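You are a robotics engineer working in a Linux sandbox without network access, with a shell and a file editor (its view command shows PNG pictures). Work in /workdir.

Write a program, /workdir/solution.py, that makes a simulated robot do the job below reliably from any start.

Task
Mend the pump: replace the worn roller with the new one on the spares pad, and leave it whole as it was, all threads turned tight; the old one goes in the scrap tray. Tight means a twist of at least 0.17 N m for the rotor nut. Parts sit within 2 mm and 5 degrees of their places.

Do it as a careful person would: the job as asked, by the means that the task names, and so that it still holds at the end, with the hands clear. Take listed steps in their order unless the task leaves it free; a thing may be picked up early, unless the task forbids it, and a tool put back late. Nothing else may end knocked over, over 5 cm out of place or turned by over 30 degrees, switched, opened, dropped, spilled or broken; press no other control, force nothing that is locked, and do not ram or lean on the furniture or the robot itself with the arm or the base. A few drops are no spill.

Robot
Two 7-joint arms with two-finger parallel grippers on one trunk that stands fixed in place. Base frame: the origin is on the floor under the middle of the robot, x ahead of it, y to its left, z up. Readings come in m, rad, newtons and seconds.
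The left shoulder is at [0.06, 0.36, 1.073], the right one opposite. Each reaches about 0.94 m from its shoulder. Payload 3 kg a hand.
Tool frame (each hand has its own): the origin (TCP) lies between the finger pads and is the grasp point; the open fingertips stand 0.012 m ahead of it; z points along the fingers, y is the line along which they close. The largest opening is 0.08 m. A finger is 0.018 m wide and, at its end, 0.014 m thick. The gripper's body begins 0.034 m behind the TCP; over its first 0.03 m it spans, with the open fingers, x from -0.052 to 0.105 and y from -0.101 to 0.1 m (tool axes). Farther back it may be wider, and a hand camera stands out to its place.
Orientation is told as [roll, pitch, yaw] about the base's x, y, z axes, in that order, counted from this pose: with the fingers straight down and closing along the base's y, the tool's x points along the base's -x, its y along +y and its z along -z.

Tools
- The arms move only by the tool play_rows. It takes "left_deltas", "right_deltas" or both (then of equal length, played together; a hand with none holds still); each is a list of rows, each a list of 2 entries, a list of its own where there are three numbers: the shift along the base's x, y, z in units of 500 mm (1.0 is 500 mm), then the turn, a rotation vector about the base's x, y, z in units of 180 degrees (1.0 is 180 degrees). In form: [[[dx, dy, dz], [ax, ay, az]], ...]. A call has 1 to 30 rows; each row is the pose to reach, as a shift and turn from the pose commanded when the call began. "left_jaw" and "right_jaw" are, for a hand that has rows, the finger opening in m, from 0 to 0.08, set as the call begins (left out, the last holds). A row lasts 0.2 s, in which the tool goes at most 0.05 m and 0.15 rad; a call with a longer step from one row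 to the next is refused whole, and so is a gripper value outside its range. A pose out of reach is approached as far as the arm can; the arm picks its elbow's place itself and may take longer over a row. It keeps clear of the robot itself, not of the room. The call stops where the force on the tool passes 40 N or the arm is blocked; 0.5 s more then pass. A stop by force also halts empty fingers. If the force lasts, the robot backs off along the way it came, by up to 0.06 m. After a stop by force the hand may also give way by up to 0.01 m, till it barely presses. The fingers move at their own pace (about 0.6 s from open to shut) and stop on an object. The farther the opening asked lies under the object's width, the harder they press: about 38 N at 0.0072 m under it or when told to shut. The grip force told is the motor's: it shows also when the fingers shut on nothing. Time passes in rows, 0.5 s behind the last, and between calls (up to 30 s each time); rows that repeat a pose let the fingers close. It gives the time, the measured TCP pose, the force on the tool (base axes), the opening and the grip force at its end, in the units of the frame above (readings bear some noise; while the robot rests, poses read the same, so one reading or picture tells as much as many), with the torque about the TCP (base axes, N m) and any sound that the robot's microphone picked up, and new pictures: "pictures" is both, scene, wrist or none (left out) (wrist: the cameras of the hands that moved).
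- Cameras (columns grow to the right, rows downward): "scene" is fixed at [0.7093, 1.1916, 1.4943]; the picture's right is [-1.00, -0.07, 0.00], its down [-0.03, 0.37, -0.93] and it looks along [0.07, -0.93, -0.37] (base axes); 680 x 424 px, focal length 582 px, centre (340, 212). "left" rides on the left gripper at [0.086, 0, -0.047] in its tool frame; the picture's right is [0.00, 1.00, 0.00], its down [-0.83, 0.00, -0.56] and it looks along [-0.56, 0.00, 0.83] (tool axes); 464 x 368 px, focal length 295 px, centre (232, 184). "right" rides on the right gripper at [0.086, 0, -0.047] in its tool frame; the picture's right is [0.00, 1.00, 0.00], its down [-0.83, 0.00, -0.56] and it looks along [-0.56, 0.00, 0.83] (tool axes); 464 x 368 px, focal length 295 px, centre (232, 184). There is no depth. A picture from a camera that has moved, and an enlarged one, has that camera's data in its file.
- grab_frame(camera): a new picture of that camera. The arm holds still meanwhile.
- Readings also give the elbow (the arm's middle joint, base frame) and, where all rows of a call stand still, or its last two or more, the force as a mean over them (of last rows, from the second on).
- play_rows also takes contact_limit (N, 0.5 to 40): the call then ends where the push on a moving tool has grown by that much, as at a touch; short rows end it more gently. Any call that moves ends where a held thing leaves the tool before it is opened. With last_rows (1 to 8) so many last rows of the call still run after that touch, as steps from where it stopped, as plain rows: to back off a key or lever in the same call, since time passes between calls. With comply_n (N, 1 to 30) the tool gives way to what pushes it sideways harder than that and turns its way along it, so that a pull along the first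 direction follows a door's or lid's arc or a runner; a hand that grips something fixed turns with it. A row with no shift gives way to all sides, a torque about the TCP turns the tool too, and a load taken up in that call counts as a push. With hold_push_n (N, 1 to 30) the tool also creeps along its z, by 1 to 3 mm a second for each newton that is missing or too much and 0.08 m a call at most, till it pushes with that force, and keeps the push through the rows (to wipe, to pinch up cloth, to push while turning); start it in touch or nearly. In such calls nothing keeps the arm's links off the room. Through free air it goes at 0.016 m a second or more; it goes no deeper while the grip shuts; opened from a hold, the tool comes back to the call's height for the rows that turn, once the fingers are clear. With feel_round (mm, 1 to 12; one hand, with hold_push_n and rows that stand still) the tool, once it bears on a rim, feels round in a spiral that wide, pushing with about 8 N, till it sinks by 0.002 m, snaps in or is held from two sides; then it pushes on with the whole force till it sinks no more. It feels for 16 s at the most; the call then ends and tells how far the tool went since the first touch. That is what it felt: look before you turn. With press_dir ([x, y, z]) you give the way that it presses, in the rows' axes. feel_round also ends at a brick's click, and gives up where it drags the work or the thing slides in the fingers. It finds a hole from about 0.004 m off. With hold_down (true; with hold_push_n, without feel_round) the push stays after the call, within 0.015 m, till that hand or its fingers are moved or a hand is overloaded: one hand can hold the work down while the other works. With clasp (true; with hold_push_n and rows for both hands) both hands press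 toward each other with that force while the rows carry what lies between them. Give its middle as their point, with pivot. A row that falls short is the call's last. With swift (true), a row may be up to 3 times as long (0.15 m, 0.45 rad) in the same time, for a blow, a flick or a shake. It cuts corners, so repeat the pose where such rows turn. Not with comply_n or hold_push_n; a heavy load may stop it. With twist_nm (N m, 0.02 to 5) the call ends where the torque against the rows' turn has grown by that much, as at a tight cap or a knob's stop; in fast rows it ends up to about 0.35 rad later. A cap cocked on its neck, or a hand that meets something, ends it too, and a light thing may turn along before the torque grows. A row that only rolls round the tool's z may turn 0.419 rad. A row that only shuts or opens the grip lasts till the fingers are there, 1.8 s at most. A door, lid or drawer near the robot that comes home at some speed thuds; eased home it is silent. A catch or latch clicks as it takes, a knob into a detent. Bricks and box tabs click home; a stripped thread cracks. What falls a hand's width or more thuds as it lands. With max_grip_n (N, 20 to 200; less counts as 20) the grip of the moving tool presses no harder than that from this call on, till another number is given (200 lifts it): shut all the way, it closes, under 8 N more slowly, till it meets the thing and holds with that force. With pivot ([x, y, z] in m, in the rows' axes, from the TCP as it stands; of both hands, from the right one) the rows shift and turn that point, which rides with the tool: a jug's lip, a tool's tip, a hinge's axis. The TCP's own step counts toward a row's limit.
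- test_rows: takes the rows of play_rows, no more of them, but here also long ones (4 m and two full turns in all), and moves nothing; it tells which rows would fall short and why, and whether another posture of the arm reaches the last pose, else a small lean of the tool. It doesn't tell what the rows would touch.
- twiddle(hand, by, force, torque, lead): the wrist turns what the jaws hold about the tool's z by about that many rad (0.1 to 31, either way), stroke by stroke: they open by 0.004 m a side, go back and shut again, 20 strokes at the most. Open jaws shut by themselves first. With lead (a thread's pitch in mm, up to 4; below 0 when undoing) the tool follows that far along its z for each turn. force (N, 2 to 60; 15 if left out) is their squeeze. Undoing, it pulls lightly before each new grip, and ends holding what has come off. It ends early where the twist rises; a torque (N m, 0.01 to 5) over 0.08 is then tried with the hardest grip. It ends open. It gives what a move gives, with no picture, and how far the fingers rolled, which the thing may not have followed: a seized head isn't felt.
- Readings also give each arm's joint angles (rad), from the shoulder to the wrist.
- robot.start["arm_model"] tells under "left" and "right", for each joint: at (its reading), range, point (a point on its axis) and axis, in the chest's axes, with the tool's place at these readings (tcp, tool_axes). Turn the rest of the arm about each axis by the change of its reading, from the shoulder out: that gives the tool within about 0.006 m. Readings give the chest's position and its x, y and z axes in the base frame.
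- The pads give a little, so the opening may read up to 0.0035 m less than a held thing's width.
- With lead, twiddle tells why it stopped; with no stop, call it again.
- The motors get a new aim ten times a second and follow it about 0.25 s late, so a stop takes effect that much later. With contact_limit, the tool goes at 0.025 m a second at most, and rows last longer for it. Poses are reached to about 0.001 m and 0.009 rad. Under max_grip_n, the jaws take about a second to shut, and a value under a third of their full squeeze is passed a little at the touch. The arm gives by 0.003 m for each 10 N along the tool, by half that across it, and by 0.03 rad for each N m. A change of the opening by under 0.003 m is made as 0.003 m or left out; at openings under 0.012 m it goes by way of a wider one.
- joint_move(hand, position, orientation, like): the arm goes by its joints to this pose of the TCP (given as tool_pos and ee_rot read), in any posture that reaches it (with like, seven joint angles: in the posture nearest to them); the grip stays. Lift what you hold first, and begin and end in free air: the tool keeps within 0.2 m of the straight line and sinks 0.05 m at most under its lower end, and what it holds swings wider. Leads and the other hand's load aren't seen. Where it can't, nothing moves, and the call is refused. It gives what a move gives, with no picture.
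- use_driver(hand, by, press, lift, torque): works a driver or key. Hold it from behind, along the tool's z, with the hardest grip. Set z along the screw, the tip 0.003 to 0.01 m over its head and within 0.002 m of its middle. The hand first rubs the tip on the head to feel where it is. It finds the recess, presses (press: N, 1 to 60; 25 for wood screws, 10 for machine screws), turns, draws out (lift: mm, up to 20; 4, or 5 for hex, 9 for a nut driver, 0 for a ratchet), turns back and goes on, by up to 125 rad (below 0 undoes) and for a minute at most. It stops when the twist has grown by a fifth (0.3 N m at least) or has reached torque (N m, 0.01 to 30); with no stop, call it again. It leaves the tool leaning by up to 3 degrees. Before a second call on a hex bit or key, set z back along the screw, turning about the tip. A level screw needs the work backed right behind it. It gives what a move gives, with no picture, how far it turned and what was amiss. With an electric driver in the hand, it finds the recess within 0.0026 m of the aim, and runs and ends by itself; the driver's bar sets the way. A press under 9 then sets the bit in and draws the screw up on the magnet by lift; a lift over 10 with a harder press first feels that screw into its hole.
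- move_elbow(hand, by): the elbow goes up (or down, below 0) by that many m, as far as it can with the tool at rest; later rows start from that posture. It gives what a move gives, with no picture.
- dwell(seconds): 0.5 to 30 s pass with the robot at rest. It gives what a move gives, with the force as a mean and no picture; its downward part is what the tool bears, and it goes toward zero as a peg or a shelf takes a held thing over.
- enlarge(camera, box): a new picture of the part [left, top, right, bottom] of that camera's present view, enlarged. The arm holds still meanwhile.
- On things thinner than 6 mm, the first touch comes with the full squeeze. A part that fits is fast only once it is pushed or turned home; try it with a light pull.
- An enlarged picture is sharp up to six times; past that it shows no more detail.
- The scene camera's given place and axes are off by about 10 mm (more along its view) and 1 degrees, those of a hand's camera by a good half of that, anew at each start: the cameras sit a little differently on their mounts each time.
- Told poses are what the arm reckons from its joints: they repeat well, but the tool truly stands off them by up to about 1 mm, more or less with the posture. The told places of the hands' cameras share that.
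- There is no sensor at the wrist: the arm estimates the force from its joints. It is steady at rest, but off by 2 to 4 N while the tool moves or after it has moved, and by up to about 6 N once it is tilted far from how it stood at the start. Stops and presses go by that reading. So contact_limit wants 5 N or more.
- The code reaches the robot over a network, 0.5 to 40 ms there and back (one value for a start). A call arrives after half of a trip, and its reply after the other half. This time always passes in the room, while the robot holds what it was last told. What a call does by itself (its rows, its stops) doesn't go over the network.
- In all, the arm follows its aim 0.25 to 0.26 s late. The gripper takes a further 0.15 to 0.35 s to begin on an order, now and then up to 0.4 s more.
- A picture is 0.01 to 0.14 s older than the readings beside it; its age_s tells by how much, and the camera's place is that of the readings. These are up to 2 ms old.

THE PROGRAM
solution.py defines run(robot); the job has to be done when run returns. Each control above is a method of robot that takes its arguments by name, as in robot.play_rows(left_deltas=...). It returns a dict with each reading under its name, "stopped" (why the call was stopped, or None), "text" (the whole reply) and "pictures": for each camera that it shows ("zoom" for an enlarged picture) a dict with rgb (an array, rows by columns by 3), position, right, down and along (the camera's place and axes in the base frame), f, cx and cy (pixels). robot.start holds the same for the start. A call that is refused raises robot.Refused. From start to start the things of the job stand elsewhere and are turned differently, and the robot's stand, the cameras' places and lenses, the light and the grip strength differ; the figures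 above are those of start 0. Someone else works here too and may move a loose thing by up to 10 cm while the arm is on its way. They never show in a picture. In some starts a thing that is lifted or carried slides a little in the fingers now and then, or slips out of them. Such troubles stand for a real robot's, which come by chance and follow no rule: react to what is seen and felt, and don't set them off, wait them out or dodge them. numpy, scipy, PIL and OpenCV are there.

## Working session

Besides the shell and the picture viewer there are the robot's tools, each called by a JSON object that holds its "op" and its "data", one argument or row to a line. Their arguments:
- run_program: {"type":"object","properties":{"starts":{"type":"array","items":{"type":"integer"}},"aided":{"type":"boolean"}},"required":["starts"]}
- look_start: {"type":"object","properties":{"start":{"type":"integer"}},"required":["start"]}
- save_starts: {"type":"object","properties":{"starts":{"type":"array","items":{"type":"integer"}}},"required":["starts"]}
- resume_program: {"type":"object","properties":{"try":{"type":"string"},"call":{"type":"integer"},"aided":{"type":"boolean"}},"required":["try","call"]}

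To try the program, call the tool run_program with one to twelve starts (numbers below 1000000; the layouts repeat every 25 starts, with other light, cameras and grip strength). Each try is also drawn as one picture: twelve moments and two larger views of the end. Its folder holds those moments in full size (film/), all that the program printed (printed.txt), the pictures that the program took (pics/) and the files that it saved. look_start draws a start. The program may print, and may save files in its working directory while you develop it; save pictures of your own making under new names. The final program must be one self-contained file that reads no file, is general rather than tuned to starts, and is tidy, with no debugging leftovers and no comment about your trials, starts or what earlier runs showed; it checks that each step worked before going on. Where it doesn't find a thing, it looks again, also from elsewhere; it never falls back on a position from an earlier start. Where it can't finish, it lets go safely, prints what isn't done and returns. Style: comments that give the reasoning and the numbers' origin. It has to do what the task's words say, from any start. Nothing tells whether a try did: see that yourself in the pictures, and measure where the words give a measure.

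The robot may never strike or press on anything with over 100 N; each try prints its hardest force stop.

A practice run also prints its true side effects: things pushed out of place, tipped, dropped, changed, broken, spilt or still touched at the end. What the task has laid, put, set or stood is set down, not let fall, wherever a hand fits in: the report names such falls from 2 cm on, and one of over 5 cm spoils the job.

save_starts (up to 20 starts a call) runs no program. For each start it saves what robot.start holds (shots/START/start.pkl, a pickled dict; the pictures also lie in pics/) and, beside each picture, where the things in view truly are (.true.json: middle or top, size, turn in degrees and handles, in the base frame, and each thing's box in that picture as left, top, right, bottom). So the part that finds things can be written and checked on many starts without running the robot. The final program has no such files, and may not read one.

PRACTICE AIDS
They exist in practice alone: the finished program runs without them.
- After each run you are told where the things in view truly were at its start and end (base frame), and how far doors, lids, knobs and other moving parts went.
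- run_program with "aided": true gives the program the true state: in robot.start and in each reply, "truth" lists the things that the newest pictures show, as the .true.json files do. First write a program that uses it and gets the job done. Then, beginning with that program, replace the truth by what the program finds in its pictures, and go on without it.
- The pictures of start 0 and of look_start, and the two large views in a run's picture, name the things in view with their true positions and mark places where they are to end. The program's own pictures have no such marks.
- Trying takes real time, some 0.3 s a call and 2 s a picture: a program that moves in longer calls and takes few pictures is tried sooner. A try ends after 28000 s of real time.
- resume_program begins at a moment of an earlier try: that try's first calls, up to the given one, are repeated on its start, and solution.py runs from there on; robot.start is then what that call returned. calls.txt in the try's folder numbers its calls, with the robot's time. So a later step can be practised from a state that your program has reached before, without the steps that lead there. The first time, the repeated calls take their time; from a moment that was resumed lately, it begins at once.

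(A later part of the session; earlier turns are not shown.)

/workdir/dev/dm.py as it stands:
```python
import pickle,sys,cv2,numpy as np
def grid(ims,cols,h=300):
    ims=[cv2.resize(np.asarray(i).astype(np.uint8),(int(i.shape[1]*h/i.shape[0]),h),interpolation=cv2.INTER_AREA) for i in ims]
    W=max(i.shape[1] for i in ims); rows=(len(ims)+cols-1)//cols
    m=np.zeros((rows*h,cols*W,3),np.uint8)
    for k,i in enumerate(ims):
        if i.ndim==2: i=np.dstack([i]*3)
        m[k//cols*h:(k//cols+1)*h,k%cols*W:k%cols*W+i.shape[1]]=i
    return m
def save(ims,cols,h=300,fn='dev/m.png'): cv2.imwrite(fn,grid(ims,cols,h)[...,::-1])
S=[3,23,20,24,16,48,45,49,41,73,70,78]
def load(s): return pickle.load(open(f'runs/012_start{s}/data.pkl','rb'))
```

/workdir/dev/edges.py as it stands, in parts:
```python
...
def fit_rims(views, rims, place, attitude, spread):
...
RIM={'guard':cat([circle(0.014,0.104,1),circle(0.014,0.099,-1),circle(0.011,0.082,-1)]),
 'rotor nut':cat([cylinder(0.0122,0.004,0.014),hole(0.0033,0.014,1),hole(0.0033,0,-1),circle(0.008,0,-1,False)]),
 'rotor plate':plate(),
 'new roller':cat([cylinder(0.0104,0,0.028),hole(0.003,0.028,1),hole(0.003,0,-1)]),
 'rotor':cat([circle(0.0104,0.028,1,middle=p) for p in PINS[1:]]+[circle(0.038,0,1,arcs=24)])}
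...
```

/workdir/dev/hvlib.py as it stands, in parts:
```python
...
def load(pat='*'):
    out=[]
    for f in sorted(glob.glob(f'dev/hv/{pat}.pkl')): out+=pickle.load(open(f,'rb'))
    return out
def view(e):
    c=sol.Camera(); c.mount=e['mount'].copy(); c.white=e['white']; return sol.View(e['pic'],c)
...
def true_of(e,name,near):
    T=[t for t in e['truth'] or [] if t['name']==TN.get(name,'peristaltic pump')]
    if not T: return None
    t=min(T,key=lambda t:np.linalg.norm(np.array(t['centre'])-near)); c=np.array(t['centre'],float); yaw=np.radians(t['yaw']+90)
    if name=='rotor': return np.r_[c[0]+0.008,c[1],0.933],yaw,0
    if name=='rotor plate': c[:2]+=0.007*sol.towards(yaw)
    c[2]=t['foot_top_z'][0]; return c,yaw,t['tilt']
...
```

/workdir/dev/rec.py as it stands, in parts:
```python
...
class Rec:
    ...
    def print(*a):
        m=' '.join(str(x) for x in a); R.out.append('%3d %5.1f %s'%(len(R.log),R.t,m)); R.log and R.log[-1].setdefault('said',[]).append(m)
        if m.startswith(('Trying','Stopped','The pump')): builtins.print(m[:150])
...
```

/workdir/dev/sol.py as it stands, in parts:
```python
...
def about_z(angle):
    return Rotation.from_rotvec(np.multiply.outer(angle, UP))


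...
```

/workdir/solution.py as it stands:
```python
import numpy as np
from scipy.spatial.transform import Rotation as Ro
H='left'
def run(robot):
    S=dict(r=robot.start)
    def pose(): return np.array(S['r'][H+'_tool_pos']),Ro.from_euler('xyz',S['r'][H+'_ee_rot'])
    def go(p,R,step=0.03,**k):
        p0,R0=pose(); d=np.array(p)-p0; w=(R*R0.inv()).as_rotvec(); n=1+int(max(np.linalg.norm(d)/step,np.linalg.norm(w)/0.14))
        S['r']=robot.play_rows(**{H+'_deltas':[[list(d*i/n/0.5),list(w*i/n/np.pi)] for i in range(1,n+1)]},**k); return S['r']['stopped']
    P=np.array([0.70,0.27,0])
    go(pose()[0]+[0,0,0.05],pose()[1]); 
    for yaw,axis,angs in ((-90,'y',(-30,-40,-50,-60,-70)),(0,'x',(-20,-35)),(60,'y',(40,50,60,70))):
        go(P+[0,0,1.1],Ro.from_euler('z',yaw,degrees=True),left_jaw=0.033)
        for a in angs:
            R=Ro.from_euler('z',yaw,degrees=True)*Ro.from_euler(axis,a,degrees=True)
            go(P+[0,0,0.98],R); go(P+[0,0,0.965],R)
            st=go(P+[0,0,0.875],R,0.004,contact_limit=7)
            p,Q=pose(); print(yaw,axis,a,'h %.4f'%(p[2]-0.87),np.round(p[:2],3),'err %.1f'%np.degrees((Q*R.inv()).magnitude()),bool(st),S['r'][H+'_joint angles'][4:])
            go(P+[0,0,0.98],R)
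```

```bash
cd /workdir && sed -n 330,620p dev/sol.py
```

```text
    def spare_reach(self, point):
        rise = point[..., 2] + HAND_LENGTH - self.shoulder[2]
        return WRIST_OFFSET + np.sqrt(ARM_LENGTH ** 2 - rise ** 2) - distance(point, self.shoulder)

    def lean_for(self, point):
        axis = np.cross(point - self.shoulder, UP)
        return axis / np.linalg.norm(axis) * max(0.0, -self.spare_reach(point)) * 1.2 / HAND_LENGTH

    def yaw_limits(self):
        return self.yaw - self.wrist_roll + self.roll_range + (0.2, -0.2)

    def can_turn_to(self, places, yaw):
        offset = places[..., :2] - self.shoulder[:2]
        roll = yaw - np.arctan2(offset[..., 1], offset[..., 0])
        return (roll > self.roll_range[0] + 0.35) & (roll < self.roll_range[1] - 0.35)

    def note(self, reading):
        roll = self.wrist_roll
        self.reading = reading
        expected = self.yaw + self.wrist_roll - roll
        self.yaw = expected + np.angle(np.exp(1j * (self.read("ee_rot")[2] - expected)))
        stopped = reading["stopped"] or ""
        if self.holding and "left the tool" in stopped:
            raise Slipped(f"the {self.holding.name} slipped out of the fingers")
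        return stopped

    def play(self, rows, jaw=None, **options):
        options[f"{self.name}_deltas"] = [[list(np.divide(shift, 0.5)), list(np.divide(turn, np.pi))] for shift, turn in rows]
        if jaw is not None:
            options[f"{self.name}_jaw"] = jaw
        return self.note(self.robot.play_rows(**options))

    def go(self, point, yaw, step, **options):
        while True:
            lean = (self.attitude * about_z(-self.yaw)).as_rotvec()
            shift, turn, tip = point - self.tcp, yaw - self.yaw, self.lean_for(point) - lean
            count = 1 + int(max(np.linalg.norm(shift) / step, (abs(turn) + np.linalg.norm(tip)) / 0.14))
            rows = []
            for share in np.arange(1, min(count, 22) + 1) / count:
                attitude = Rotation.from_rotvec(lean + share * tip) * about_z(self.yaw + share * turn)
                rows.append((share * shift, (attitude * self.attitude.inv()).as_rotvec()))
            stopped = self.play(rows, **options)
            if stopped or len(rows) == count:
                return stopped

    def move(self, point, yaw=None, jaw=None):
        stopped = self.go(np.asarray(point), self.yaw if yaw is None else yaw, 0.02 if self.holding else 0.04, jaw=jaw)
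        if stopped:
            raise Mishap(stopped)

    def settle(self, point, yaw, jaw=None):
        for _ in range(3):
            self.move(point, yaw, jaw)
            if np.linalg.norm(self.tcp - point) < 0.0005:
                return

    def feel_to(self, point, yaw=None, force=7):
        return bool(self.go(np.asarray(point), self.yaw if yaw is None else yaw, 0.0015, contact_limit=force))

    def shift(self, rise, count=1, **options):
        return self.play([(UP * rise * (i + 1) / count, 0 * UP) for i in range(count)], **options)

    def press(self, force):
        self.shift(0, 8, hold_push_n=force)

    def set_jaws(self, opening):
        self.shift(0, 2, jaw=opening)

    def roll(self, angle, rise, **options):
        count = 1 + int(abs(angle) / 0.4)
        return self.play([(UP * rise * share, UP * angle * share) for share in np.arange(1, count + 1) / count], **options)

    def look(self):
        self.whole_view = View(self.robot.grab_frame(camera=self.name)["pictures"][self.name], self.camera)
        self.whole_attitude, self.whole_tcp = self.attitude, self.tcp
        return self.whole_view

    def look_at(self, point, radius):
        point = self.whole_tcp + (self.whole_attitude * self.attitude.inv()).apply(point - self.tcp)
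        view = self.whole_view
        size = np.array(view.colour.shape[1::-1])
        share = np.clip(2 * view.f * radius / np.linalg.norm(point - view.told_place) / size[1], 1 / 6, 0.9)
        corner = np.clip(view.project(point) - share * size / 2, 0, (1 - share) * size)
        box = [int(edge) for edge in (*corner, *(corner + share * size))]
        return View(self.robot.enlarge(camera=self.name, box=box)["pictures"]["zoom"], self.camera)


# ---------------------------------------------------------------- the job

BODY_OUTLINE = np.array([(x, y) for x in np.linspace(-0.052, 0.052, 9) for y in np.linspace(-0.101, 0.101, 17)]
                        + [(x, y) for x in np.linspace(-0.115, -0.06, 6) for y in np.linspace(-0.03, 0.03, 6)])
FINGER_OUTLINE = np.array([(x, side * y) for x in (-0.009, 0, 0.009) for y in (0.018, 0.028, 0.038) for side in (1, -1)])
YAWS = np.radians(np.arange(-225, 226, 7.5))


class Job:
    def __init__(self, robot):
        self.robot = robot
        self.hands = [Hand(robot, "left"), Hand(robot, "right")]
        self.hand = None
        self.bench = USUAL_BENCH
        self.guard = Part("guard", KNOB_RIMS, radius=0.063, height=0.104, seat=0.050, entry=TRACK_TOP,
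                          width=0.028, sink=0.007, tint=-GREY, blob=(0.093, (0, 0.011), (0.026, 0.032)))
        self.nut = Part("rotor nut", NUT_RIMS, radius=0.0125, height=0.014, seat=0.107, entry=SHAFT_TOP,
                        width=0.025, sink=0.0, tint=BRASS, blob=(0.012, (0.005, 0.011), (0.017, 0.023)))
        self.plate = Part("rotor plate", PLATE_RIMS, radius=0.041, height=0.016, seat=0.091, entry=SHAFT_TOP,
                          width=0.026, sink=-0.003, tint=BLUE, blob=(0.005, (0, 0.026), (0.044, 0.052)), keyed=True)
        roller = dict(rims=ROLLER_RIMS, radius=0.0105, height=0.028, seat=0.063, entry=PIN_TOP, width=0.021, sink=0.001)
        self.worn = Part("worn roller", tint=RED, blob=(0.024, (0.004, 0.009), (0.022, 0.028)), **roller)
        self.new = Part("new roller", tint=GREY, blob=(0.029, (0.005, 0.009), (0, 0.002), (0.012, 0.017)), **roller)
        self.rotor = Part("rotor", ROTOR_RIMS, radius=0.039, height=0.034, seat=0.063, keyed=True)
        self.parts = [self.guard, self.nut, self.plate, self.worn, self.new]
        self.fitted = [self.worn, self.plate, self.nut, self.guard]

    # ------------------------------------------------------------ getting about

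    def at(self, place, height):
        return np.r_[place[:2], self.bench + height]

    def use(self, hand):
        for other in self.hands:
            if other is not hand and other is self.hand:
                self.withdraw(other)
        self.hand = hand

    def choose_hand(self, *places):
        points = np.array([self.at(place, SHAFT_TOP) for place in places])
        self.use(max(self.hands, key=lambda hand: min(hand.spare_reach(points).min(), 0.02) + 0.005 * (hand is self.hand)))

    def withdraw(self, hand):
        rest = hand.shoulder + (0.39, hand.side * 0.09, 0.15)
        hand.move(np.r_[hand.tcp[:2], max(hand.tcp[2], self.bench + 0.19)])
        hand.move(rest, 0.0, jaw=0.08)

    def safe_level(self):
        held = self.hand.holding
        tallest = max([self.bench + SHAFT_TOP] + [part.place[2] + part.height for part in self.parts if part is not held])
        return tallest + 0.014 + (held.grip_height if held else FINGERTIP + 0.005)

    def rise(self):
        if self.hand.tcp[2] < self.safe_level() - 0.003:
            self.hand.move(np.r_[self.hand.tcp[:2], self.safe_level()])

    def travel(self, point, yaw, jaw=None):
        self.rise()
        self.hand.move(np.r_[point[:2], max(point[2], self.safe_level())], yaw, jaw)
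        if point[2] < self.safe_level():
            self.hand.move(point, yaw)

    # ------------------------------------------------------------ the first look round

    def find_pump(self):
        grid, level = Grid((0.7, 0), (0.7, 1.3), 0.004), self.bench + self.plate.seat
        views = [View(self.robot.start["pictures"][hand.name], hand.camera) for hand in self.hands]
        for aside in (0.2, 0.4, None):
            score = pump_likeness(views, grid, level)
            if score.max() > 0.1:
                return self.place_pump(grid.peak(score), 0.0)
            if aside is None:
                raise Stuck("the pump is not in sight")
            for hand in self.hands:
                hand.move((0.58, hand.side * aside, self.bench + 0.35), 0.0)
            views = [hand.look() for hand in self.hands]

    def place_pump(self, middle, yaw):
        self.rotor.place, self.rotor.yaw = self.at(middle, self.rotor.seat), yaw
        for part in self.fitted:
            part.place = self.seat_of(part)
        if self.plate in self.fitted:
            self.plate.yaw = yaw

    def seat_of(self, part):
        offset = about_z(self.rotor.yaw).apply(np.r_[PINS[0], 0]) if part in (self.worn, self.new) else 0
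        return self.at(self.rotor.place + offset, part.seat)

    def survey(self):
        self.find_pump()
        pump, views = self.rotor.place, {}
        self.hands.sort(key=lambda hand: hand.spare_reach(pump))
        self.hand = self.hands[1]
        for hand in self.hands:
            self.use(hand)
            views[hand] = []
            for ahead, aside, height, yaw in ((-0.09, 0.30, 0.26, 0), (-0.03, 0.26, 0.21, 1.2), (-0.03, 0.26, 0.21, -1.2),
                                              (-0.03, 0.26, 0.21, 0), (0.0, 0.14, 0.28, 0), (-0.09, 0.08, 0.26, 0)):
                hand.move(self.at(pump + (ahead, hand.side * aside, 0), height), yaw)
                views[hand].append(hand.look())

        def calibrate_both():
            for hand in self.hands:
                if not calibrate(views[hand], Grid(pump + (0, hand.side * 0.22, 0), (0.42, 0.52), 0.001), self.bench):
                    raise Stuck(f"the {hand.name} camera shows too little of the bench to be calibrated")

        calibrate_both()
        everything, near = sum(views.values(), []), Grid(pump, (0.2, 0.2), 0.002)
        self.place_pump(near.peak(pump_likeness(everything, near, self.bench + self.plate.seat + 0.005)), 0.0)
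        self.map_bench(everything)
        self.find(self.guard)
        self.bench = self.gauge(self.guard, 0.025) - self.guard.seat - self.guard.height
        calibrate_both()
        self.place_pump(self.guard.place, 0.0)
        self.new.place = self.candidates(self.new, everything, [0.0])[0]
        for part in (self.guard, self.plate, self.nut):
            part.spot = self.free_spot(part)

    def map_bench(self, views):
        self.grid = grid = Grid(self.rotor.place + (0.03, 0, 0), (0.56, 1.1), 0.0012)
        self.places = grid.places()
        self.tray = coloured(views, grid, self.bench + 0.6 * TRAY_RIM, RED, 0.8)
        self.pad = coloured(views, grid, self.bench + PAD_TOP, GREEN, 0.4)
        bare = bare_bench(views, grid, self.bench)
        known = bare | self.tray | self.pad | (np.abs(self.places - self.rotor.place[:2]).max(axis=2) < 0.1)
        self.table = grid.room(~(cv2.morphologyEx(np.uint8(known), cv2.MORPH_CLOSE, grid.disc(0.025)) > 0)) > 0.012
        self.bare = bare & self.table
        self.surroundings = 1.4 * grid.room(self.table) * (self.places[..., 0] > self.rotor.place[0] - 0.08)

    # ------------------------------------------------------------ room for the hand

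    def heights(self, without):
        heights = np.max([self.surroundings, self.tray * TRAY_RIM, self.pad * PAD_TOP], axis=0)
        along, across = np.moveaxis((self.places - self.rotor.place[:2]) @ about_z(self.rotor.yaw).as_matrix()[:2, :2], 2, 0)
        shapes = [((along > -0.091) & (along < 0.075) & (abs(across) < 0.075), 0.05)]
        shapes += [(np.hypot(along, across) < radius, top) for radius, top in
                   ((0.06, 0.058), (0.054, TRACK_TOP), (self.rotor.radius, PIN_TOP), (0.005, SHAFT_TOP))]
        shapes += [(distance(self.places, place) < part.radius, place[2] + part.height - self.bench)
                   for part in self.parts if part is not without for place in (part.place, part.spot) if place is not None]
        return np.max([heights] + [inside * top for inside, top in shapes], axis=0)

    def clearances(self, heights, places, level):
        room = np.full((len(places), len(YAWS)), np.inf)
        for outline, underside in ((BODY_OUTLINE, level + BODY), (FINGER_OUTLINE, level - FINGERTIP)):
            free = self.grid.room(heights > max(underside - 0.0015, 0))
            for i, yaw in enumerate(YAWS):
                points = places[:, None, :2] + outline @ about_z(yaw).as_matrix()[:2, :2].T
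                room[:, i] = np.minimum(room[:, i], self.grid.read(free, points).min(axis=1))
        return np.where(self.hand.can_turn_to(places[:, None], YAWS), room, -1)

    def grip_yaw(self, part, place, wanted):
        if distance(place, self.rotor.place) < 0.05:
            return self.rotor.yaw
        room = self.clearances(self.heights(part), place[None], place[2] - self.bench + part.grip_height)[0]
        return YAWS[np.argmax(np.minimum(room, 0.02) - 0.002 * abs(YAWS - wanted))]

    def free_spot(self, part):
        heights, grid = self.heights(part), self.grid
        others = [other.spot if other in self.fitted else other.place for other in self.parts if other is not part]
        others = [place for place in others if place is not None] + [self.tray_middle()]
        apart = part.radius + (0.13 if part.height > BODY else 0.06)
        choices = []
        for floor, ground, margin in ((0, self.bare, part.radius + 0.008), (PAD_TOP, self.pad, max(0.025, 0.7 * part.radius))):
            fits = (grid.room(~ground) > margin) & (grid.room(heights > floor) > part.radius + 0.008)
            spots = np.insert(self.places[::5, ::5][fits[::5, ::5]], 2, self.bench + floor, axis=1)
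            spots = spots[self.hand.spare_reach(spots + UP * (part.height + 0.04)) > 0.005]
            room = self.clearances(heights, spots, floor + part.grip_height)
            cost = (distance(spots, self.rotor.place)
                    + np.min(0.02 * abs(YAWS) + 10 * np.maximum(0.015 - room, 0), axis=1)
                    + 4 * np.maximum(0.07 - grid.read(grid.room(~self.table), spots), 0)
                    + 5 * sum(np.maximum(apart - distance(spots, place), 0) for place in others))
            choices += [(cost[i], spots[i]) for i in np.flatnonzero(room.max(axis=1) > 0.008)]
        if not choices:
            raise Stuck(f"there is no room on the bench for the {part.name}")
        return min(choices, key=lambda choice: choice[0])[1]

    def tray_middle(self):
        if not self.tray.any():
            raise Stuck("the scrap tray is not in sight")
        return self.at(np.median(self.places[self.tray], axis=0), TRAY_FLOOR)

    # ------------------------------------------------------------ finding parts

    def measure(self, part, doubt=0.012, loose=False):
        reach = np.abs(part.rims[..., :2]).max()
        view = self.hand.look_at(part.place + UP * part.rims[..., 2].mean(), reach + doubt + 0.012)
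        spread = [(doubt, 0, 0, 0, 0, 0), (0, doubt, 0, 0, 0, 0)]
        if part.keyed:
            spread.append((0, 0, 0, 0, 0, 1.05 if loose else 0.15))
        if loose:
            sight = view.pose()[0] - part.place
            spread.append(np.r_[0.008 * sight / sight[2], 0, 0, 0])
        pose, quality = fit_rims(view, part.rims, np.r_[part.place, 0, 0, part.yaw], np.array(spread))
        print(f"M {part.name} {np.round(pose[:3], 4)} {pose[5]:.3f} q{quality:.2f}")  #DEV
        if quality < 0.36:
            return False
        part.place, part.yaw = pose[:3], pose[5]
        return True

    def view_point(self, part):
        return np.r_[part.place[:2], max(part.place[2] + part.height + 0.055, self.safe_level())]

    def candidates(self, part, views, levels):
```

```bash
cd /workdir && sed -n 620,900p dev/sol.py; cat dev/edges.py; cat dev/mk.sh dev/rec.py dev/hvlib.py
```

```text
    def candidates(self, part, views, levels):
        grid = Grid(part.place if part.place.any() else self.rotor.place, (0.6, 1.2), 0.0015)
        allowed = self.grid.read(self.table, grid.places())
        found = []
        for level in levels:
            score = likeness(views, grid, part, self.bench + level) * allowed
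            for _ in range(2):
                place = grid.peak(score)
                found.append((score.max(), self.at(place, level)))
                score[distance(grid.places(), place) < 0.03] = 0
        return [place for _, place in sorted(found, key=lambda entry: -entry[0])[:3]]

    def find(self, part, yaw=0.0):
        self.travel(self.view_point(part), yaw, jaw=0.08)
        if self.measure(part):
            return
        last = part.place
        for spacing in (0.06, 0.2):
            views = []
            for aside in (-spacing, 0, spacing):
                self.travel(self.at((self.rotor.place[0] - 0.08, last[1] + aside), 0.27), 0.0)
                views.append(self.hand.look())
            for part.place in self.candidates(part, views, [0.0, 0.05, part.seat]):
                self.travel(self.view_point(part), 0.0)
                if self.measure(part, loose=True):
                    return
            part.place = last
        raise Stuck(f"the {part.name} is not to be found")

    def measure_pump(self):
        hand = self.hand
        top = next((part for part in (self.guard, self.plate) if part in self.fitted), self.rotor)
        yaw = self.rotor.yaw
        if not hand.trued:
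            self.find(top, yaw - hand.roll_sign * np.pi)
            opposite = top.place
        self.find(top, yaw)
        if not hand.trued:
            error = (opposite - top.place) / 2
            print("true", np.round(error * 1000, 2))  #DEV
            hand.camera.mount[:3] += hand.whole_view.told_axes.inv().apply(
                (hand.whole_attitude * hand.attitude.inv()).apply(error))
            top.place, hand.trued = top.place + error, True
        self.place_pump(top.place, top.yaw if top.keyed else yaw)

    # ------------------------------------------------------------ handling parts

    def gauge(self, part, doubt=0.012, force=10):
        hand, top = self.hand, part.place + UP * (part.height + FINGERTIP)
        self.travel(top + UP * doubt, hand.yaw, jaw=0.012)
        if hand.feel_to(top - UP * doubt):
            hand.press(force)
        level = hand.tcp[2] - FINGERTIP
        print(f"G {part.name} {level:.4f} {hand.reading.get('heard')}")  #DEV
        hand.move(top + UP * doubt)
        return level

    def grip(self, part, squeeze=0.005):
        hand = self.hand
        hand.set_jaws(part.width - squeeze)
        if not (part.width - 0.004 < hand.read("finger_gap") < part.width + 0.003 and hand.read("finger_force") > 5):
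            self.release(part)
            raise Mishap(f"the fingers missed the {part.name}")

    def release(self, part):
        self.hand.holding = None
        self.hand.set_jaws(part.width + 0.012)

    def approach(self, part, yaw):
        hand = self.hand
        hand.move(part.place + UP * (part.height + 0.035), yaw, jaw=part.width + 0.012)
        if not self.measure(part, doubt=0.005):
            raise Mishap(f"the {part.name} is no longer where it was")
        point = part.place + UP * part.grip_height
        hand.settle(point + UP * (part.sink + FINGERTIP + 0.004), yaw)
        if hand.feel_to(point, yaw, force=10) and hand.tcp[2] > point[2] + 0.002:
            raise Mishap(f"the fingers met something over the {part.name}")

    def pick(self, part):
        yaw = self.grip_yaw(part, part.place, 0.0)
        if part not in self.fitted:
            self.find(part, yaw)
            yaw = self.grip_yaw(part, part.place, yaw)
        self.travel(self.view_point(part), yaw)
        self.approach(part, yaw)
        self.grip(part)
        self.take(part)

    def take(self, part):
        hand = self.hand
        hand.holding = part
        self.twist = part.yaw - hand.yaw
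        if part in self.fitted:
            self.fitted.remove(part)
            hand.move(self.at(hand.tcp, part.entry + 0.004 + part.grip_height))
        self.rise()
        hand.look_at(hand.tcp - UP * 0.015, 0.04)  #DEV

    def set_down(self, part, spot, yaw):
        hand, point = self.hand, spot + UP * part.grip_height
        self.travel(point + UP * 0.015, yaw)
        if not hand.feel_to(point - UP * 0.008, yaw) or hand.tcp[2] > point[2] + 0.012:
            raise Mishap(f"the {part.name} did not come to rest where it should")
        part.place, part.yaw = spot, hand.yaw + self.twist
        self.release(part)
        self.rise()

    def park(self, part):
        spot, part.spot = self.free_spot(part), None
        self.set_down(part, spot, self.grip_yaw(part, spot, 0.0))

    def lower_onto_pump(self, part, yaw, foot):
        hand, place = self.hand, self.seat_of(part)
        self.travel(self.at(place, part.entry + 0.008 + part.grip_height), yaw)
        hand.settle(self.at(place, part.entry + 0.005 + part.grip_height), yaw)
        hand.look_at(hand.tcp - UP * 0.015, 0.04)  #DEV
        hand.feel_to(self.at(place, foot - 0.004 + part.grip_height), yaw)
        short = hand.tcp[2] - part.grip_height - self.bench - foot
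        print(f"L {part.name} {short * 1000:.1f}")  #DEV
        return short

    def check_seated(self, part, force=10):
        proud = self.gauge(part, force=force) - self.bench - part.seat - part.height
        if abs(proud) > 0.0018:
            raise Mishap(f"the {part.name} stands {proud * 1000:.1f} mm off its seat")

    # ------------------------------------------------------------ the nut's thread

    def comes_free(self):
        start = self.hand.tcp[2]
        self.hand.shift(0.003, 2)
        free = self.hand.tcp[2] - start > 0.0018
        print(f"pull {(self.hand.tcp[2] - start) * 1000:.1f} {self.hand.read('wrist_force')[2]}")  #DEV
        self.hand.shift(-0.003, 2)
        return free

    def wind_back(self, yaw, lifted):
        self.hand.roll(yaw - self.hand.yaw, 0)
        self.hand.settle(self.seat_of(self.nut) + UP * (self.nut.grip_height + lifted), yaw)

    def unscrew(self):
        hand, nut = self.hand, self.nut
        self.approach(nut, self.rotor.yaw)
        low, high = hand.yaw_limits()
        turns = 0
        while turns < 2 * THREAD_TURNS:
            self.wind_back(low, min(turns, THREAD_TURNS) * PITCH)
            self.grip(nut, 0.006)
            stroke = (high - low) / (2 * np.pi)
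            hand.roll(high - low, PITCH * np.clip(THREAD_TURNS - turns, 0, stroke))
            turns += stroke
            if turns > THREAD_TURNS and self.comes_free():
                return self.take(nut)
            self.release(nut)
        raise Stuck("the rotor nut does not come off")

    def screw_on(self):
        hand, nut = self.hand, self.nut
        self.travel(self.at(self.rotor.place, 0.16), 0.0)
        low, high = hand.yaw_limits()
        if self.lower_onto_pump(nut, high, nut.seat + THREAD_TURNS * PITCH) > 0.004:
            raise Mishap("the rotor nut did not go onto the shaft")
        stroke = (high - low) / (2 * np.pi)
        hand.shift(-0.001)
        hand.roll(low - high, -stroke * PITCH)
        if self.comes_free():
            raise Mishap("the rotor nut did not take the thread")
        self.release(nut)
        self.fitted.append(nut)
        nut.place = self.seat_of(nut)
        left = THREAD_TURNS - stroke
        while left > 0.6:
            turns = min(stroke, left - 0.5)
            self.wind_back(high, left * PITCH)
            self.grip(nut, 0.004)
            stopped = hand.roll(-2 * np.pi * turns, -turns * PITCH, twist_nm=0.25)
            self.release(nut)
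            left = 0 if stopped else left - turns
        self.wind_back((low + high) / 2, left * PITCH)
        for _ in range(4):
            stopped = hand.note(self.robot.twiddle(hand=hand.name, by=6.0, force=20, torque=0.3, lead=PITCH * 1000))
            print("T", stopped)  #DEV
            if "rose to the torque" in stopped or "too hard" in stopped:
                return
        raise Stuck("the rotor nut does not come tight")

    # ------------------------------------------------------------ the steps

    def take_off(self, part):
        self.choose_hand(part.place, self.rotor.place)
        if part in self.fitted:
            self.measure_pump()
        if part is self.nut and part in self.fitted:
            self.unscrew()
        else:
            self.pick(part)
        self.park(part)

    def scrap_worn(self):
        self.choose_hand(self.worn.place, self.tray_middle())
        tray = self.tray_middle()
        views = []
        for aside in (0.0, self.hand.side * 0.06):
            self.travel(self.at(tray + (-0.06, aside, 0), 0.22), 0.0)
            views.append(self.hand.look())
        self.tray = coloured(views, self.grid, self.bench + 0.6 * TRAY_RIM, RED, 0.8)
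        if self.worn in self.fitted:
            self.measure_pump()
        self.pick(self.worn)
        self.set_down(self.worn, self.tray_middle(), 0.0)

    def put_on(self, part):
        self.choose_hand(part.place, self.seat_of(part))
        self.measure_pump()
        self.pick(part)
        if part is self.nut:
            self.screw_on()
            self.rise()
        else:
            yaw = self.rotor.yaw - self.twist if part.keyed else self.rotor.yaw
            short = self.lower_onto_pump(part, yaw, part.seat)
            if short > 0.007:
                raise Mishap(f"the {part.name} stopped {short * 1000:.0f} mm short of its seat")
            self.hand.press(12)
            self.release(part)
            part.place, part.yaw = self.seat_of(part), self.rotor.yaw
            self.fitted.append(part)
        self.check_seated(part, 30 if part is self.guard else 10)

    def recover(self, mishap):
        hand, part = self.hand, self.hand.holding
        if isinstance(mishap, Slipped):
            part.place = self.at(hand.tcp, 0)
            self.release(part)
        self.rise()
        if hand.holding:
            self.park(part)

    def attempt(self, step, *arguments):
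        mishap = None
        for _ in range(5):
            try:
                if mishap:
                    self.recover(mishap)
                return step(*arguments)
            except Mishap as error:
                print(f"Trying again: {error}.")
                mishap = error
        raise Stuck(str(mishap))

    def steps(self):
        return [("find the pump and the things round it", self.survey),
                ("take the guard off", self.take_off, self.guard),
                ("undo the rotor nut", self.take_off, self.nut),
                ("take the rotor plate off", self.take_off, self.plate),
                ("put the worn roller in the scrap tray", self.scrap_worn),
                ("fit the new roller", self.put_on, self.new),
                ("refit the rotor plate", self.put_on, self.plate),
                ("refit and tighten the rotor nut", self.put_on, self.nut),
                ("refit the guard", self.put_on, self.guard)]


def run(robot):
    job = Job(robot)
    steps = job.steps()
    try:
        while steps:
            robot.tag = steps[0][0]  #DEV
            job.attempt(*steps[0][1:])
            steps.pop(0)
        print("The pump is mended.")
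    except (Stuck, robot.Refused) as reason:
        print(f"Stopped: {reason}. Not done: {'; '.join(step[0] for step in steps)}.")
    job.withdraw(job.hand)
import numpy as np, cv2
from scipy.spatial.transform import Rotation
from sol import UP, about_z, blur

def towards(angle):
    return np.stack([np.cos(angle), np.sin(angle), 0 * angle], axis=-1)

def rim(points, outward, face, convex):
    ends = np.broadcast_to(face * UP, points.shape)
    return np.c_[points, np.cross(UP, outward), ends, outward if convex else ends, np.zeros(len(points))].reshape(-1, 4, 13)

def circle(radius, z, face, convex=True, middle=0, arcs=12):
    outward = towards(np.linspace(0, 2 * np.pi, 4 * arcs, endpoint=False))
    return rim(middle + radius * outward + z * UP, outward, face, convex)

def cylinder(radius, bottom, top, middle=0):
    heights = np.linspace(bottom, top, 2 + 4 * round((top - bottom) / 0.007))[1:-1]
    flanks = [[*(middle + z * UP), *(side * UP), *UP, *-UP, radius] for side in (1, -1) for z in heights]
    return np.concatenate([circle(radius, bottom, -1, middle=middle), circle(radius, top, 1, middle=middle), np.reshape(flanks, (-1, 4, 13))])

def hole(radius, z, face, middle=0):
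    return circle(radius, z, face, False, middle, arcs=6)

PINS = 0.028 * towards(np.pi + np.arange(3) * 2 * np.pi / 3)

def triangle(radius, z, face, ra=None):
    rims = []
    for corner, following in zip(PINS, np.roll(PINS, -1, axis=0)):
        outward = towards(np.arctan2(corner[1], corner[0]) + np.linspace(-np.pi / 3, np.pi / 3, 16))
        rims.append(rim(corner + (ra or radius) * outward + z * UP, outward, face, True))
        rims.append(rim(np.linspace(corner, following, 24) + radius * outward[-1] + z * UP, np.tile(outward[-1], (24, 1)), face, True))
    return np.concatenate(rims)

def contrast(view, rims, places, turns, gap, offset=0.0):
    eye, axes = view.pose()
    turns, places = np.float32(axes.T @ turns), np.float32((places - eye) @ axes)
    vectors = (np.float32(rims[..., :12]).reshape(-1, 3) @ turns.transpose(0, 2, 1)).reshape(len(turns), -1, 4, 4, 3)
    points = vectors[..., 0, :] + places[:, None, None]
    across = np.cross(points, vectors[..., 1, :])
    across /= np.linalg.norm(across, axis=-1, keepdims=True)
    image = blur(view.colour, max(0.7, 0.6 * gap * view.f / np.linalg.norm(places[0])))
    sides = []
    for shift in (offset - gap, offset + gap):
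        spots = points + np.float32(rims[..., 12:] + shift) * across
        pixels = np.float32(view.centre + view.f * spots[..., :2] / spots[..., 2:]).reshape(len(turns), -1, 2)
        sides.append(cv2.remap(image, pixels, None, cv2.INTER_LINEAR, borderValue=(np.nan,) * 3).reshape(points.shape))
    step = np.linalg.norm(np.mean(sides[1] - sides[0], axis=2), axis=2)
    facing = np.sum(vectors[:, :, 1, 2:] * points[:, :, 1:2], axis=3).min(axis=2) <= 0
    return np.where(facing, step, np.nan)

def fit_rims(views, rims, place, attitude, spread):
    random = np.random.default_rng(0)
    middle = rims[..., :3].mean(axis=(0, 1)) * UP
    size = np.abs(rims[..., :3] - middle).max()
    def posed(changes):
        turns = (Rotation.from_rotvec(changes[:, 3:]) * attitude).as_matrix()
        return place + attitude.apply(middle) + changes[:, :3] - turns @ middle, turns
    trials = random.uniform(-1, 1, (1000 * len(spread), len(spread)))
    for _ in range(12):
        changes = trials @ spread
        gap = np.clip(0.5 * np.max(np.std(changes, axis=0) * (1, 1, 1, size, size, size)), 0.00025 * len(views), 0.0012)
        steps = np.nan_to_num(np.hstack([contrast(view, rims, *posed(changes), gap) for view in views]))
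        best = trials[np.argsort(-np.sum(steps / (steps + 0.15), axis=1))[:25]]
        trials = random.multivariate_normal(best[:10].mean(axis=0), 1.5 * np.cov(best.T), 150 * len(spread))
    places, turns = posed(best.mean(axis=0, keepdims=True) @ spread)
    inside, on, outside = (np.hstack([contrast(view, rims, places, turns, 0.0003, offset)[0] for view in views]) for offset in (-0.0009, 0, 0.0009))
    return places[0], Rotation.from_matrix(turns[0]), np.sum(on > 1.2 * np.maximum(inside, outside) + 0.01) / max(np.sum(np.isfinite(on)), len(on) / 3)

cat=np.concatenate
def plate(rs=0.012,ra=0.0116,rh=0.003,t=0.005,hub=0.013):
    return cat([triangle(rs,t,1,ra),triangle(rs,0,-1,ra),circle(hub,0.016,1),hole(0.0033,0.016,1)]+[hole(rh,t,1,p) for p in PINS])
RIM={'guard':cat([circle(0.014,0.104,1),circle(0.014,0.099,-1),circle(0.011,0.082,-1)]),
 'rotor nut':cat([cylinder(0.0122,0.004,0.014),hole(0.0033,0.014,1),hole(0.0033,0,-1),circle(0.008,0,-1,False)]),
 'rotor plate':plate(),
 'new roller':cat([cylinder(0.0104,0,0.028),hole(0.003,0.028,1),hole(0.003,0,-1)]),
 'rotor':cat([circle(0.0104,0.028,1,middle=p) for p in PINS[1:]]+[circle(0.038,0,1,arcs=24)])}
RIM['worn roller']=RIM['new roller']
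#!/bin/bash
cd /workdir
if [ "$1" = final ]; then grep -v '#DEV' dev/sol.py > solution.py; else cat dev/sol.py dev/rec.py > solution.py; fi
python3 -c "import solution"


import pickle, builtins, traceback
class Rec:
    def __init__(s,robot): s.r=robot; s.start=robot.start; s.Refused=robot.Refused; s.log=[]; s.tag=''; s.out=[]; s.t=0
    def __getattr__(s,n):
        f=getattr(s.r,n)
        def call(**k):
            r=f(**k); s.log.append(dict(call=n,tag=s.tag,args=k,rep=r)); s.t=r.get('t',s.t); return r
        return call
_run=run
def run(robot):
    global print
    R=Rec(robot)
    def print(*a):
        m=' '.join(str(x) for x in a); R.out.append('%3d %5.1f %s'%(len(R.log),R.t,m)); R.log and R.log[-1].setdefault('said',[]).append(m)
        if m.startswith(('Trying','Stopped','The pump')): builtins.print(m[:150])
    try: _run(R)
    except Exception: R.out.append(traceback.format_exc()); builtins.print(traceback.format_exc()[-300:])
    finally:
        pickle.dump(dict(start=R.start,log=R.log),open('data.pkl','wb')); open('log.txt','w').write('\n'.join(R.out)+'\n')
import sys,pickle,glob,numpy as np,cv2
sys.path.insert(0,'dev'); import sol,dm
def load(pat='*'):
    out=[]
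    for f in sorted(glob.glob(f'dev/hv/{pat}.pkl')): out+=pickle.load(open(f,'rb'))
    return out
def view(e):
    c=sol.Camera(); c.mount=e['mount'].copy(); c.white=e['white']; return sol.View(e['pic'],c)
TN={'new roller':'roller','worn roller':'worn roller','rotor plate':'rotor plate','rotor nut':'rotor nut','guard':'pump guard'}
def true_of(e,name,near):
    T=[t for t in e['truth'] or [] if t['name']==TN.get(name,'peristaltic pump')]
    if not T: return None
    t=min(T,key=lambda t:np.linalg.norm(np.array(t['centre'])-near)); c=np.array(t['centre'],float); yaw=np.radians(t['yaw']+90)
    if name=='rotor': return np.r_[c[0]+0.008,c[1],0.933],yaw,0
    if name=='rotor plate': c[:2]+=0.007*sol.towards(yaw)
    c[2]=t['foot_top_z'][0]; return c,yaw,t['tilt']
def bright(rgb):
    x=np.asarray(rgb,np.float32); return np.uint8(np.clip((x/np.percentile(x,98))**0.6*255,0,255))
def dots(im,v,pts,col=(255,0,0)):
    for p in v.project(pts.reshape(-1,3)): cv2.circle(im,(int(round(p[0])),int(round(p[1]))),1,col,-1)
    return im
```

```bash
cd /workdir && cat dev/harvest.py && ls dev/hv && nproc && cat dev/t_dim2.py | head -50; ls runs | tail -30
```

```text
"""Replay runs with their own program; keep every measurement's inputs with the truth."""
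import sys,pickle,types,copy,numpy as np,os
def harvest(run):
    src=open(f'runs/{run}/solution.py').read().split('\nimport pickle, builtins')[0]
    m=types.ModuleType('m'); sys.modules['m']=m; exec(src,m.__dict__); m.print=lambda *a:None
    D=pickle.load(open(f'runs/{run}/data.pkl','rb')); out=[]; st=dict(i=0); J=[]
    class R:
        start=D['start']; tag=''
        class Refused(Exception): pass
        def __getattr__(s,n):
            def call(**k):
                l=D['log'][st['i']]; st['i']+=1; assert l['call']==n,(st['i'],n); 
                if n=='enlarge':
                    j=J[0]; h=j.hand
                    out.append(dict(run=run,call=st['i'],pic=l['rep']['pictures']['zoom'],truth=l['rep'].get('truth'),mount=h.camera.mount.copy(),white=h.camera.white,
                        tcp=h.tcp,att=h.attitude,gap=float(h.read('finger_gap')),held=h.holding and h.holding.name,twist=getattr(j,'twist',0),bench=j.bench,fitted=[p.name for p in j.fitted]))
                return l['rep']
            return call
    init=m.Job.__init__
    def i2(s,r): init(s,r); J.append(s)
    m.Job.__init__=i2
    me=m.Job.measure
    def m2(s,part,doubt=0.012,loose=False):
        g=np.r_[part.place,0,0,part.yaw]; ok=me(s,part,doubt,loose); out[-1].update(name=part.name,guess=g,doubt=doubt,loose=loose,ok=ok); return ok
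    m.Job.measure=m2
    try: m.run(R())
    except Exception as e: print(run,'ended',repr(e)[:80])
    pickle.dump(out,open(f'dev/hv/{run}.pkl','wb')); print(run,len(out),st['i'],len(D['log']))
os.makedirs('dev/hv',exist_ok=True)
for r in sys.argv[1:]: harvest(r)
014_start100.pkl
014_start101.pkl
014_start123.pkl
016_start125.pkl
016_start127.pkl
016_start129.pkl
016_start133.pkl
016_start135.pkl
016_start136.pkl
016_start138.pkl
016_start139.pkl
016_start141.pkl
016_start144.pkl
016_start147.pkl
016_start149.pkl
2
import sys; sys.path.insert(0,'dev')
from dm import *
from vis0 import *
import json
from PIL import Image
M=pickle.load(open('dev/mounts.pkl','rb'))
def top(v,c,z,half,circles=(),n=400,gain=2.2):
    cell=2*half/n; im=np.clip(v.plan(v.rgb,np.array(c)-half,(n,n),cell,z)*gain,0,255).astype(np.uint8).copy()
    for dx,dy,r in circles:
        for a in np.arange(0,6.28,0.26):
            cv2.circle(im,(int(round((half+dy+r*np.sin(a))/cell)),int(round((half+dx+r*np.cos(a))/cell))),1,(0,255,0),-1)
    return im
def pic(f):
    j=json.load(open(f.replace('.png','.json'))); j=dict(j); j['rgb']=np.array(Image.open(f).convert('RGB')); return j
if __name__=='__main__':
    ims=[]
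    s=23;D={d['tag']:d for d in load(s)}; c=[t for t in D['nut']['truth'] if t['name']=='rotor nut'][0]['centre'][:2]
    v=View(D['knobz']['pic'],M[s,7]); 
    ims+=[top(v,c,1.024,0.025,[(0,0,0.014)],gain=4),top(v,c,1.018,0.025,[(0,0,0.014)],gain=4),top(v,c,1.002,0.025,[(0,0,0.011)],gain=4)]
    v=View(D['nutz']['pic'],M[s,7]); P=[(0.028*np.cos(a),0.028*np.sin(a)) for a in (np.pi,np.pi/3,-np.pi/3)]
    ims+=[top(v,c,0.991,0.02,[(0,0,0.0125),(0,0,0.0035)]),top(v,c,0.966,0.05,[p+(0.011,) for p in P]+[p+(0.003,) for p in P],gain=3)]
    j=pic('runs/008_start3/pics/060_zoom.png'); print(j.keys()); v=View(j,M[3,7])
    ims+=[top(v,c,0.961,0.05,[p+(0.0105,) for p in P]),top(v,c,0.933,0.07,[(0,0,0.038)]),top(v,c,0.99,0.02,[(0,0,0.003)])]
    save(ims,4,400)
013_start101
013_start102
013_start104
013_start108
013_start110
013_start111
013_start112
013_start116
013_start119
013_start123
013_start124
014_start100
014_start101
014_start123
015_start101
016_start125
016_start127
016_start129
016_start133
016_start135
016_start136
016_start138
016_start139
016_start141
016_start144
016_start147
016_start149
017_start141
018_start141
019_start141
```

```bash
cd /workdir && cat > dev/t_q.py <<'E'
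import sys,time; sys.path.insert(0,'dev')
from hvlib import *
import edges as E
from collections import defaultdict
rng=np.random.default_rng(1)
out=defaultdict(list)
ents=[e for e in load() if 'name' in e]
t0=time.time()
for e in ents:
    n=e['name']; g=e['guess']; T=true_of(e,n,g[:3])
    if T is None: continue
    c,yaw,tilt=T
    v=view(e); keyed=n in('rotor plate','rotor')
    present=np.linalg.norm(c[:2]-g[:2])<e['doubt']+0.002 and abs(c[2]-g[2])<0.006
    d=e['doubt']
    sp=[(d,0,0,0,0,0),(0,d,0,0,0,0)]+([(0,0,0,0,0,1.05 if e['loose'] else 0.15)] if keyed else [])
    p,a,q=E.fit_rims([v],E.RIM[n],g[:3],sol.about_z(g[5]),np.array(sp))
    err=(p-c)*1000
    out[n].append((present,q,*err,tilt,e['run'],e['call']))
print(time.time()-t0,len(ents))
for n,L in out.items():
    P=[l for l in L if l[0]]; N=[l for l in L if not l[0]]
    q=np.array([l[1] for l in P]); er=np.array([l[2:4] for l in P])
    print(n,len(P),'q',np.round(np.percentile(q,[0,5,25,50,100]),2),'err mean',er.mean(0).round(2),'sd',er.std(0).round(2),'max',np.abs(er).max(0).round(2),'null',np.round([l[1] for l in N],2))
    for l in sorted(P,key=lambda l:l[1])[:3]: print('   ',np.round(l[1:6],2),l[6:])
E
python3 dev/t_q.py
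```

```text
85.23530340194702 363
guard 72 q [0.59 0.77 0.88 0.92 1.  ] err mean [ 0.07 -0.18] sd [0.82 0.71] max [2.35 1.96] null [0.46 0.52 0.38]
    [ 0.59  0.14 -0.32  1.    0.  ] ('016_start125', 40)
    [0.64 0.71 1.96 1.   0.  ] ('016_start125', 37)
    [ 0.7   0.11 -0.94  0.    0.  ] ('016_start125', 30)
rotor plate 95 q [0.35 0.41 0.49 0.57 0.82] err mean [-0.21 -0.03] sd [0.79 0.76] max [2.39 2.97] null [0.19 0.23 0.31 0.25 0.24 0.12 0.25 0.3 ]
    [ 0.35 -0.29  0.42  0.5   0.  ] ('016_start141', 58)
    [ 0.36  1.12 -0.36 -0.2   0.  ] ('016_start129', 58)
    [ 0.37  0.81 -0.54  0.5   0.  ] ('016_start141', 126)
rotor nut 38 q [0.64 0.74 0.92 0.96 1.  ] err mean [ 0.07 -0.26] sd [0.8  0.61] max [1.99 1.52] null [0.28 0.38 1.   0.76 0.15 0.23]
    [ 0.64  0.55 -0.97  1.    0.  ] ('016_start125', 262)
    [ 6.50e-01 -1.78e+00 -3.00e-01  1.00e-01  1.80e+02] ('016_start136', 127)
    [ 7.60e-01  1.99e+00 -1.20e-01 -2.47e+00  1.80e+02] ('016_start136', 149)
rotor 62 q [0.4  0.54 0.67 0.75 0.92] err mean [ 0.   -0.03] sd [0.73 0.65] max [3.17 2.27] null []
    [ 0.4   1.16  0.86 -0.3   0.  ] ('016_start149', 153)
    [ 0.5  -0.17 -0.2   1.    0.  ] ('016_start125', 218)
    [0.52 0.28 0.26 0.1  0.  ] ('016_start144', 153)
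worn roller 12 q [0.65 0.67 0.74 0.78 0.88] err mean [-0.09 -0.1 ] sd [0.72 0.56] max [1.65 1.43] null []
    [ 0.65 -0.    0.83  0.1   0.  ] ('016_start144', 159)
    [ 0.69  0.37 -0.26 -0.2   0.  ] ('016_start129', 148)
    [ 0.71 -0.35  0.08  1.    0.  ] ('016_start125', 148)
new roller 46 q [0.38 0.41 0.73 0.81 0.97] err mean [-0.43  0.33] sd [0.96 0.68] max [3.13 1.91] null [0.47]
    [ 0.38 -3.08  0.69  1.9  14.  ] ('016_start135', 208)
    [ 0.41 -2.85  0.72  1.9  14.  ] ('016_start135', 176)
    [ 0.41 -1.34  0.4   1.9  14.  ] ('016_start135', 189)
```

```bash
cd /workdir && cat dev/slips.py; python3 dev/slips.py runs/013_* runs/014_* runs/016_* 2>&1 | cut -c1-260 | head -70; ls runs/016_start136; cat runs/016_start136/printed.txt | cut -c1-300
```

```text
import pickle,sys,numpy as np
NM={'new roller':'roller','worn roller':'worn roller','rotor plate':'rotor plate','rotor nut':'rotor nut','guard':'pump guard'}
for run in sys.argv[1:]:
    L=pickle.load(open(f'{run}/data.pkl','rb'))['log']
    for i,l in enumerate(L):
        for m in l.get('said',[]):
            if 'slipped out' in m and m.startswith('Trying'):
                name=m.split('the ',1)[1].split(' slipped')[0]; h='left' if 'left_deltas' in l['args'] else 'right'
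                g=max(k for k in range(i) if L[k]['call']=='play_rows' and L[k]['args'].get(h+'_jaw') is not None)
                p=[x['rep'] for x in L[:i] if x['call']=='play_rows'][-1]
                print(run[-3:],name,'gripped',g+1,L[g]['rep']['t'],L[g]['rep'][h+'_tool_pos'],'| from',p[h+'_tool_pos'],p['t'],'| lost',i+1,l['rep']['t'],l['rep'][h+'_tool_pos'],l['rep'].get('heard'))
                for x in L[i:i+25]:
                    t=[t for t in x['rep'].get('truth') or [] if t['name']==NM[name] and t['centre'][2]<0.94]
                    if t: print('      ->',t[0]['centre'],'tilt',t[0]['tilt']); break
100 guard gripped 52 77.8 [0.8027, 0.1202, 1.0178] | from [0.7612, 0.4651, 1.1024] 84.0 | lost 57 85.3 [0.7623, 0.4643, 1.0321] thud
      -> [0.756, 0.465, 0.922] tilt 0
127 rotor nut gripped 307 443.5 [0.6937, -0.0406, 0.885] | from [0.6937, -0.0406, 0.885] 443.5 | lost 308 444.8 [0.6934, -0.0405, 0.9638] None
      -> [0.696, -0.026, 0.877] tilt 1
136 rotor nut gripped 109 182.2 [0.7528, -0.0303, 0.9973] | from [0.7528, -0.0301, 1.0175] 188.9 | lost 116 194.3 [0.809, -0.2097, 1.0183] thud
      -> [0.812, -0.213, 0.882] tilt 40
139 guard gripped 46 70.9 [0.7027, 0.1197, 1.0166] | from [0.7026, 0.1203, 1.0506] 71.8 | lost 48 72.8 [0.702, 0.1202, 1.1027] None
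141 rotor plate gripped 212 322.5 [0.845, 0.2988, 0.8895] | from [0.845, 0.2988, 0.8895] 322.5 | lost 213 324.0 [0.8445, 0.2982, 0.9667] None
      -> [0.838, 0.301, 0.878] tilt 0
calls.txt
data.pkl
film
film.png
log.txt
pics
printed.txt
solution.py
Trying again: the rotor nut slipped out of the fingers.
Trying again: the fingers met something over the rotor nut.
Trying again: the rotor plate stands 5.6 mm off its seat.
Trying again: the rotor plate is no longer where it was.
Trying again: the rotor plate is no longer where it was.
Trying again: the rotor plate is no longer where it was.
Trying again: the rotor plate stopped 24 mm short of its seat.
Stopped: the rotor plate stopped 24 mm short of its seat. Not done: refit the rotor plate; refit and tighten the rotor nut; refit the guard.
```

```bash
cd /workdir && cat dev/dm.py | head -30; cat > dev/t_v.py <<'E'
import sys; sys.path.insert(0,'dev')
from hvlib import *
ents=load()
ims=[]
for n,k in (('new roller',6),('rotor nut',2),('worn roller',1),('guard',1),('rotor plate',2)):
    L=[e for e in ents if e.get('name')==n and e['doubt']>0.006]
    for e in L[::max(1,len(L)//k)][:k]: ims.append(np.asarray(e['pic']['rgb']))
dm.save(ims,4,250)
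E
python3 dev/t_v.py; cat dev/replay.py
```

```text
import pickle,sys,cv2,numpy as np
def grid(ims,cols,h=300):
    ims=[cv2.resize(np.asarray(i).astype(np.uint8),(int(i.shape[1]*h/i.shape[0]),h),interpolation=cv2.INTER_AREA) for i in ims]
    W=max(i.shape[1] for i in ims); rows=(len(ims)+cols-1)//cols
    m=np.zeros((rows*h,cols*W,3),np.uint8)
    for k,i in enumerate(ims):
        if i.ndim==2: i=np.dstack([i]*3)
        m[k//cols*h:(k//cols+1)*h,k%cols*W:k%cols*W+i.shape[1]]=i
    return m
def save(ims,cols,h=300,fn='dev/m.png'): cv2.imwrite(fn,grid(ims,cols,h)[...,::-1])
S=[3,23,20,24,16,48,45,49,41,73,70,78]
def load(s): return pickle.load(open(f'runs/012_start{s}/data.pkl','rb'))
"""Replay a recorded run's survey through the current program."""
import sys,pickle,importlib,numpy as np
sys.path.insert(0,'dev'); import sol
class End(Exception): pass
class Rep:
    class Refused(Exception): pass
    def __init__(s,run): s.D=pickle.load(open(f'runs/{run}/data.pkl','rb')); s.start=s.D['start']; s.i=0
    def __getattr__(s,n):
        def call(**k):
            l=s.D['log'][s.i]; s.i+=1
            if l['call']!=n: raise End(f'{s.i} {n} vs {l["call"]}')
            return l['rep']
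        return call
def surveyed(run):
    R=Rep(run); J=sol.Job(R); J.survey(); return R,J
def draw(J):
    import cv2
    h=J.heights(None); im=np.zeros(h.shape+(3,),np.uint8); im[J.table]=(70,70,70); im[J.bare]=(130,130,130)
    im[(h>0)&J.table]=(60,60,200); im[J.tray]=(255,0,0); im[J.pad]=(0,200,0)
    for hand,c in ((J.hands[0],(0,255,255)),(J.hands[1],(255,255,0))):
        sp=hand.spare_reach(np.insert(J.places,2,J.bench+0.06,axis=2)); im[abs(sp)<0.0008]=c
    return im[::-1,::-1]
if __name__=='__main__':
    import dm; ims=[]
    for run in sys.argv[1:]:
        R,J=surveyed(run); ims.append(draw(J)); print(run,[np.round(p.spot[:2]-J.rotor.place[:2],3).tolist() for p in (J.guard,J.plate,J.nut)])
    dm.save(ims,3,260)
```

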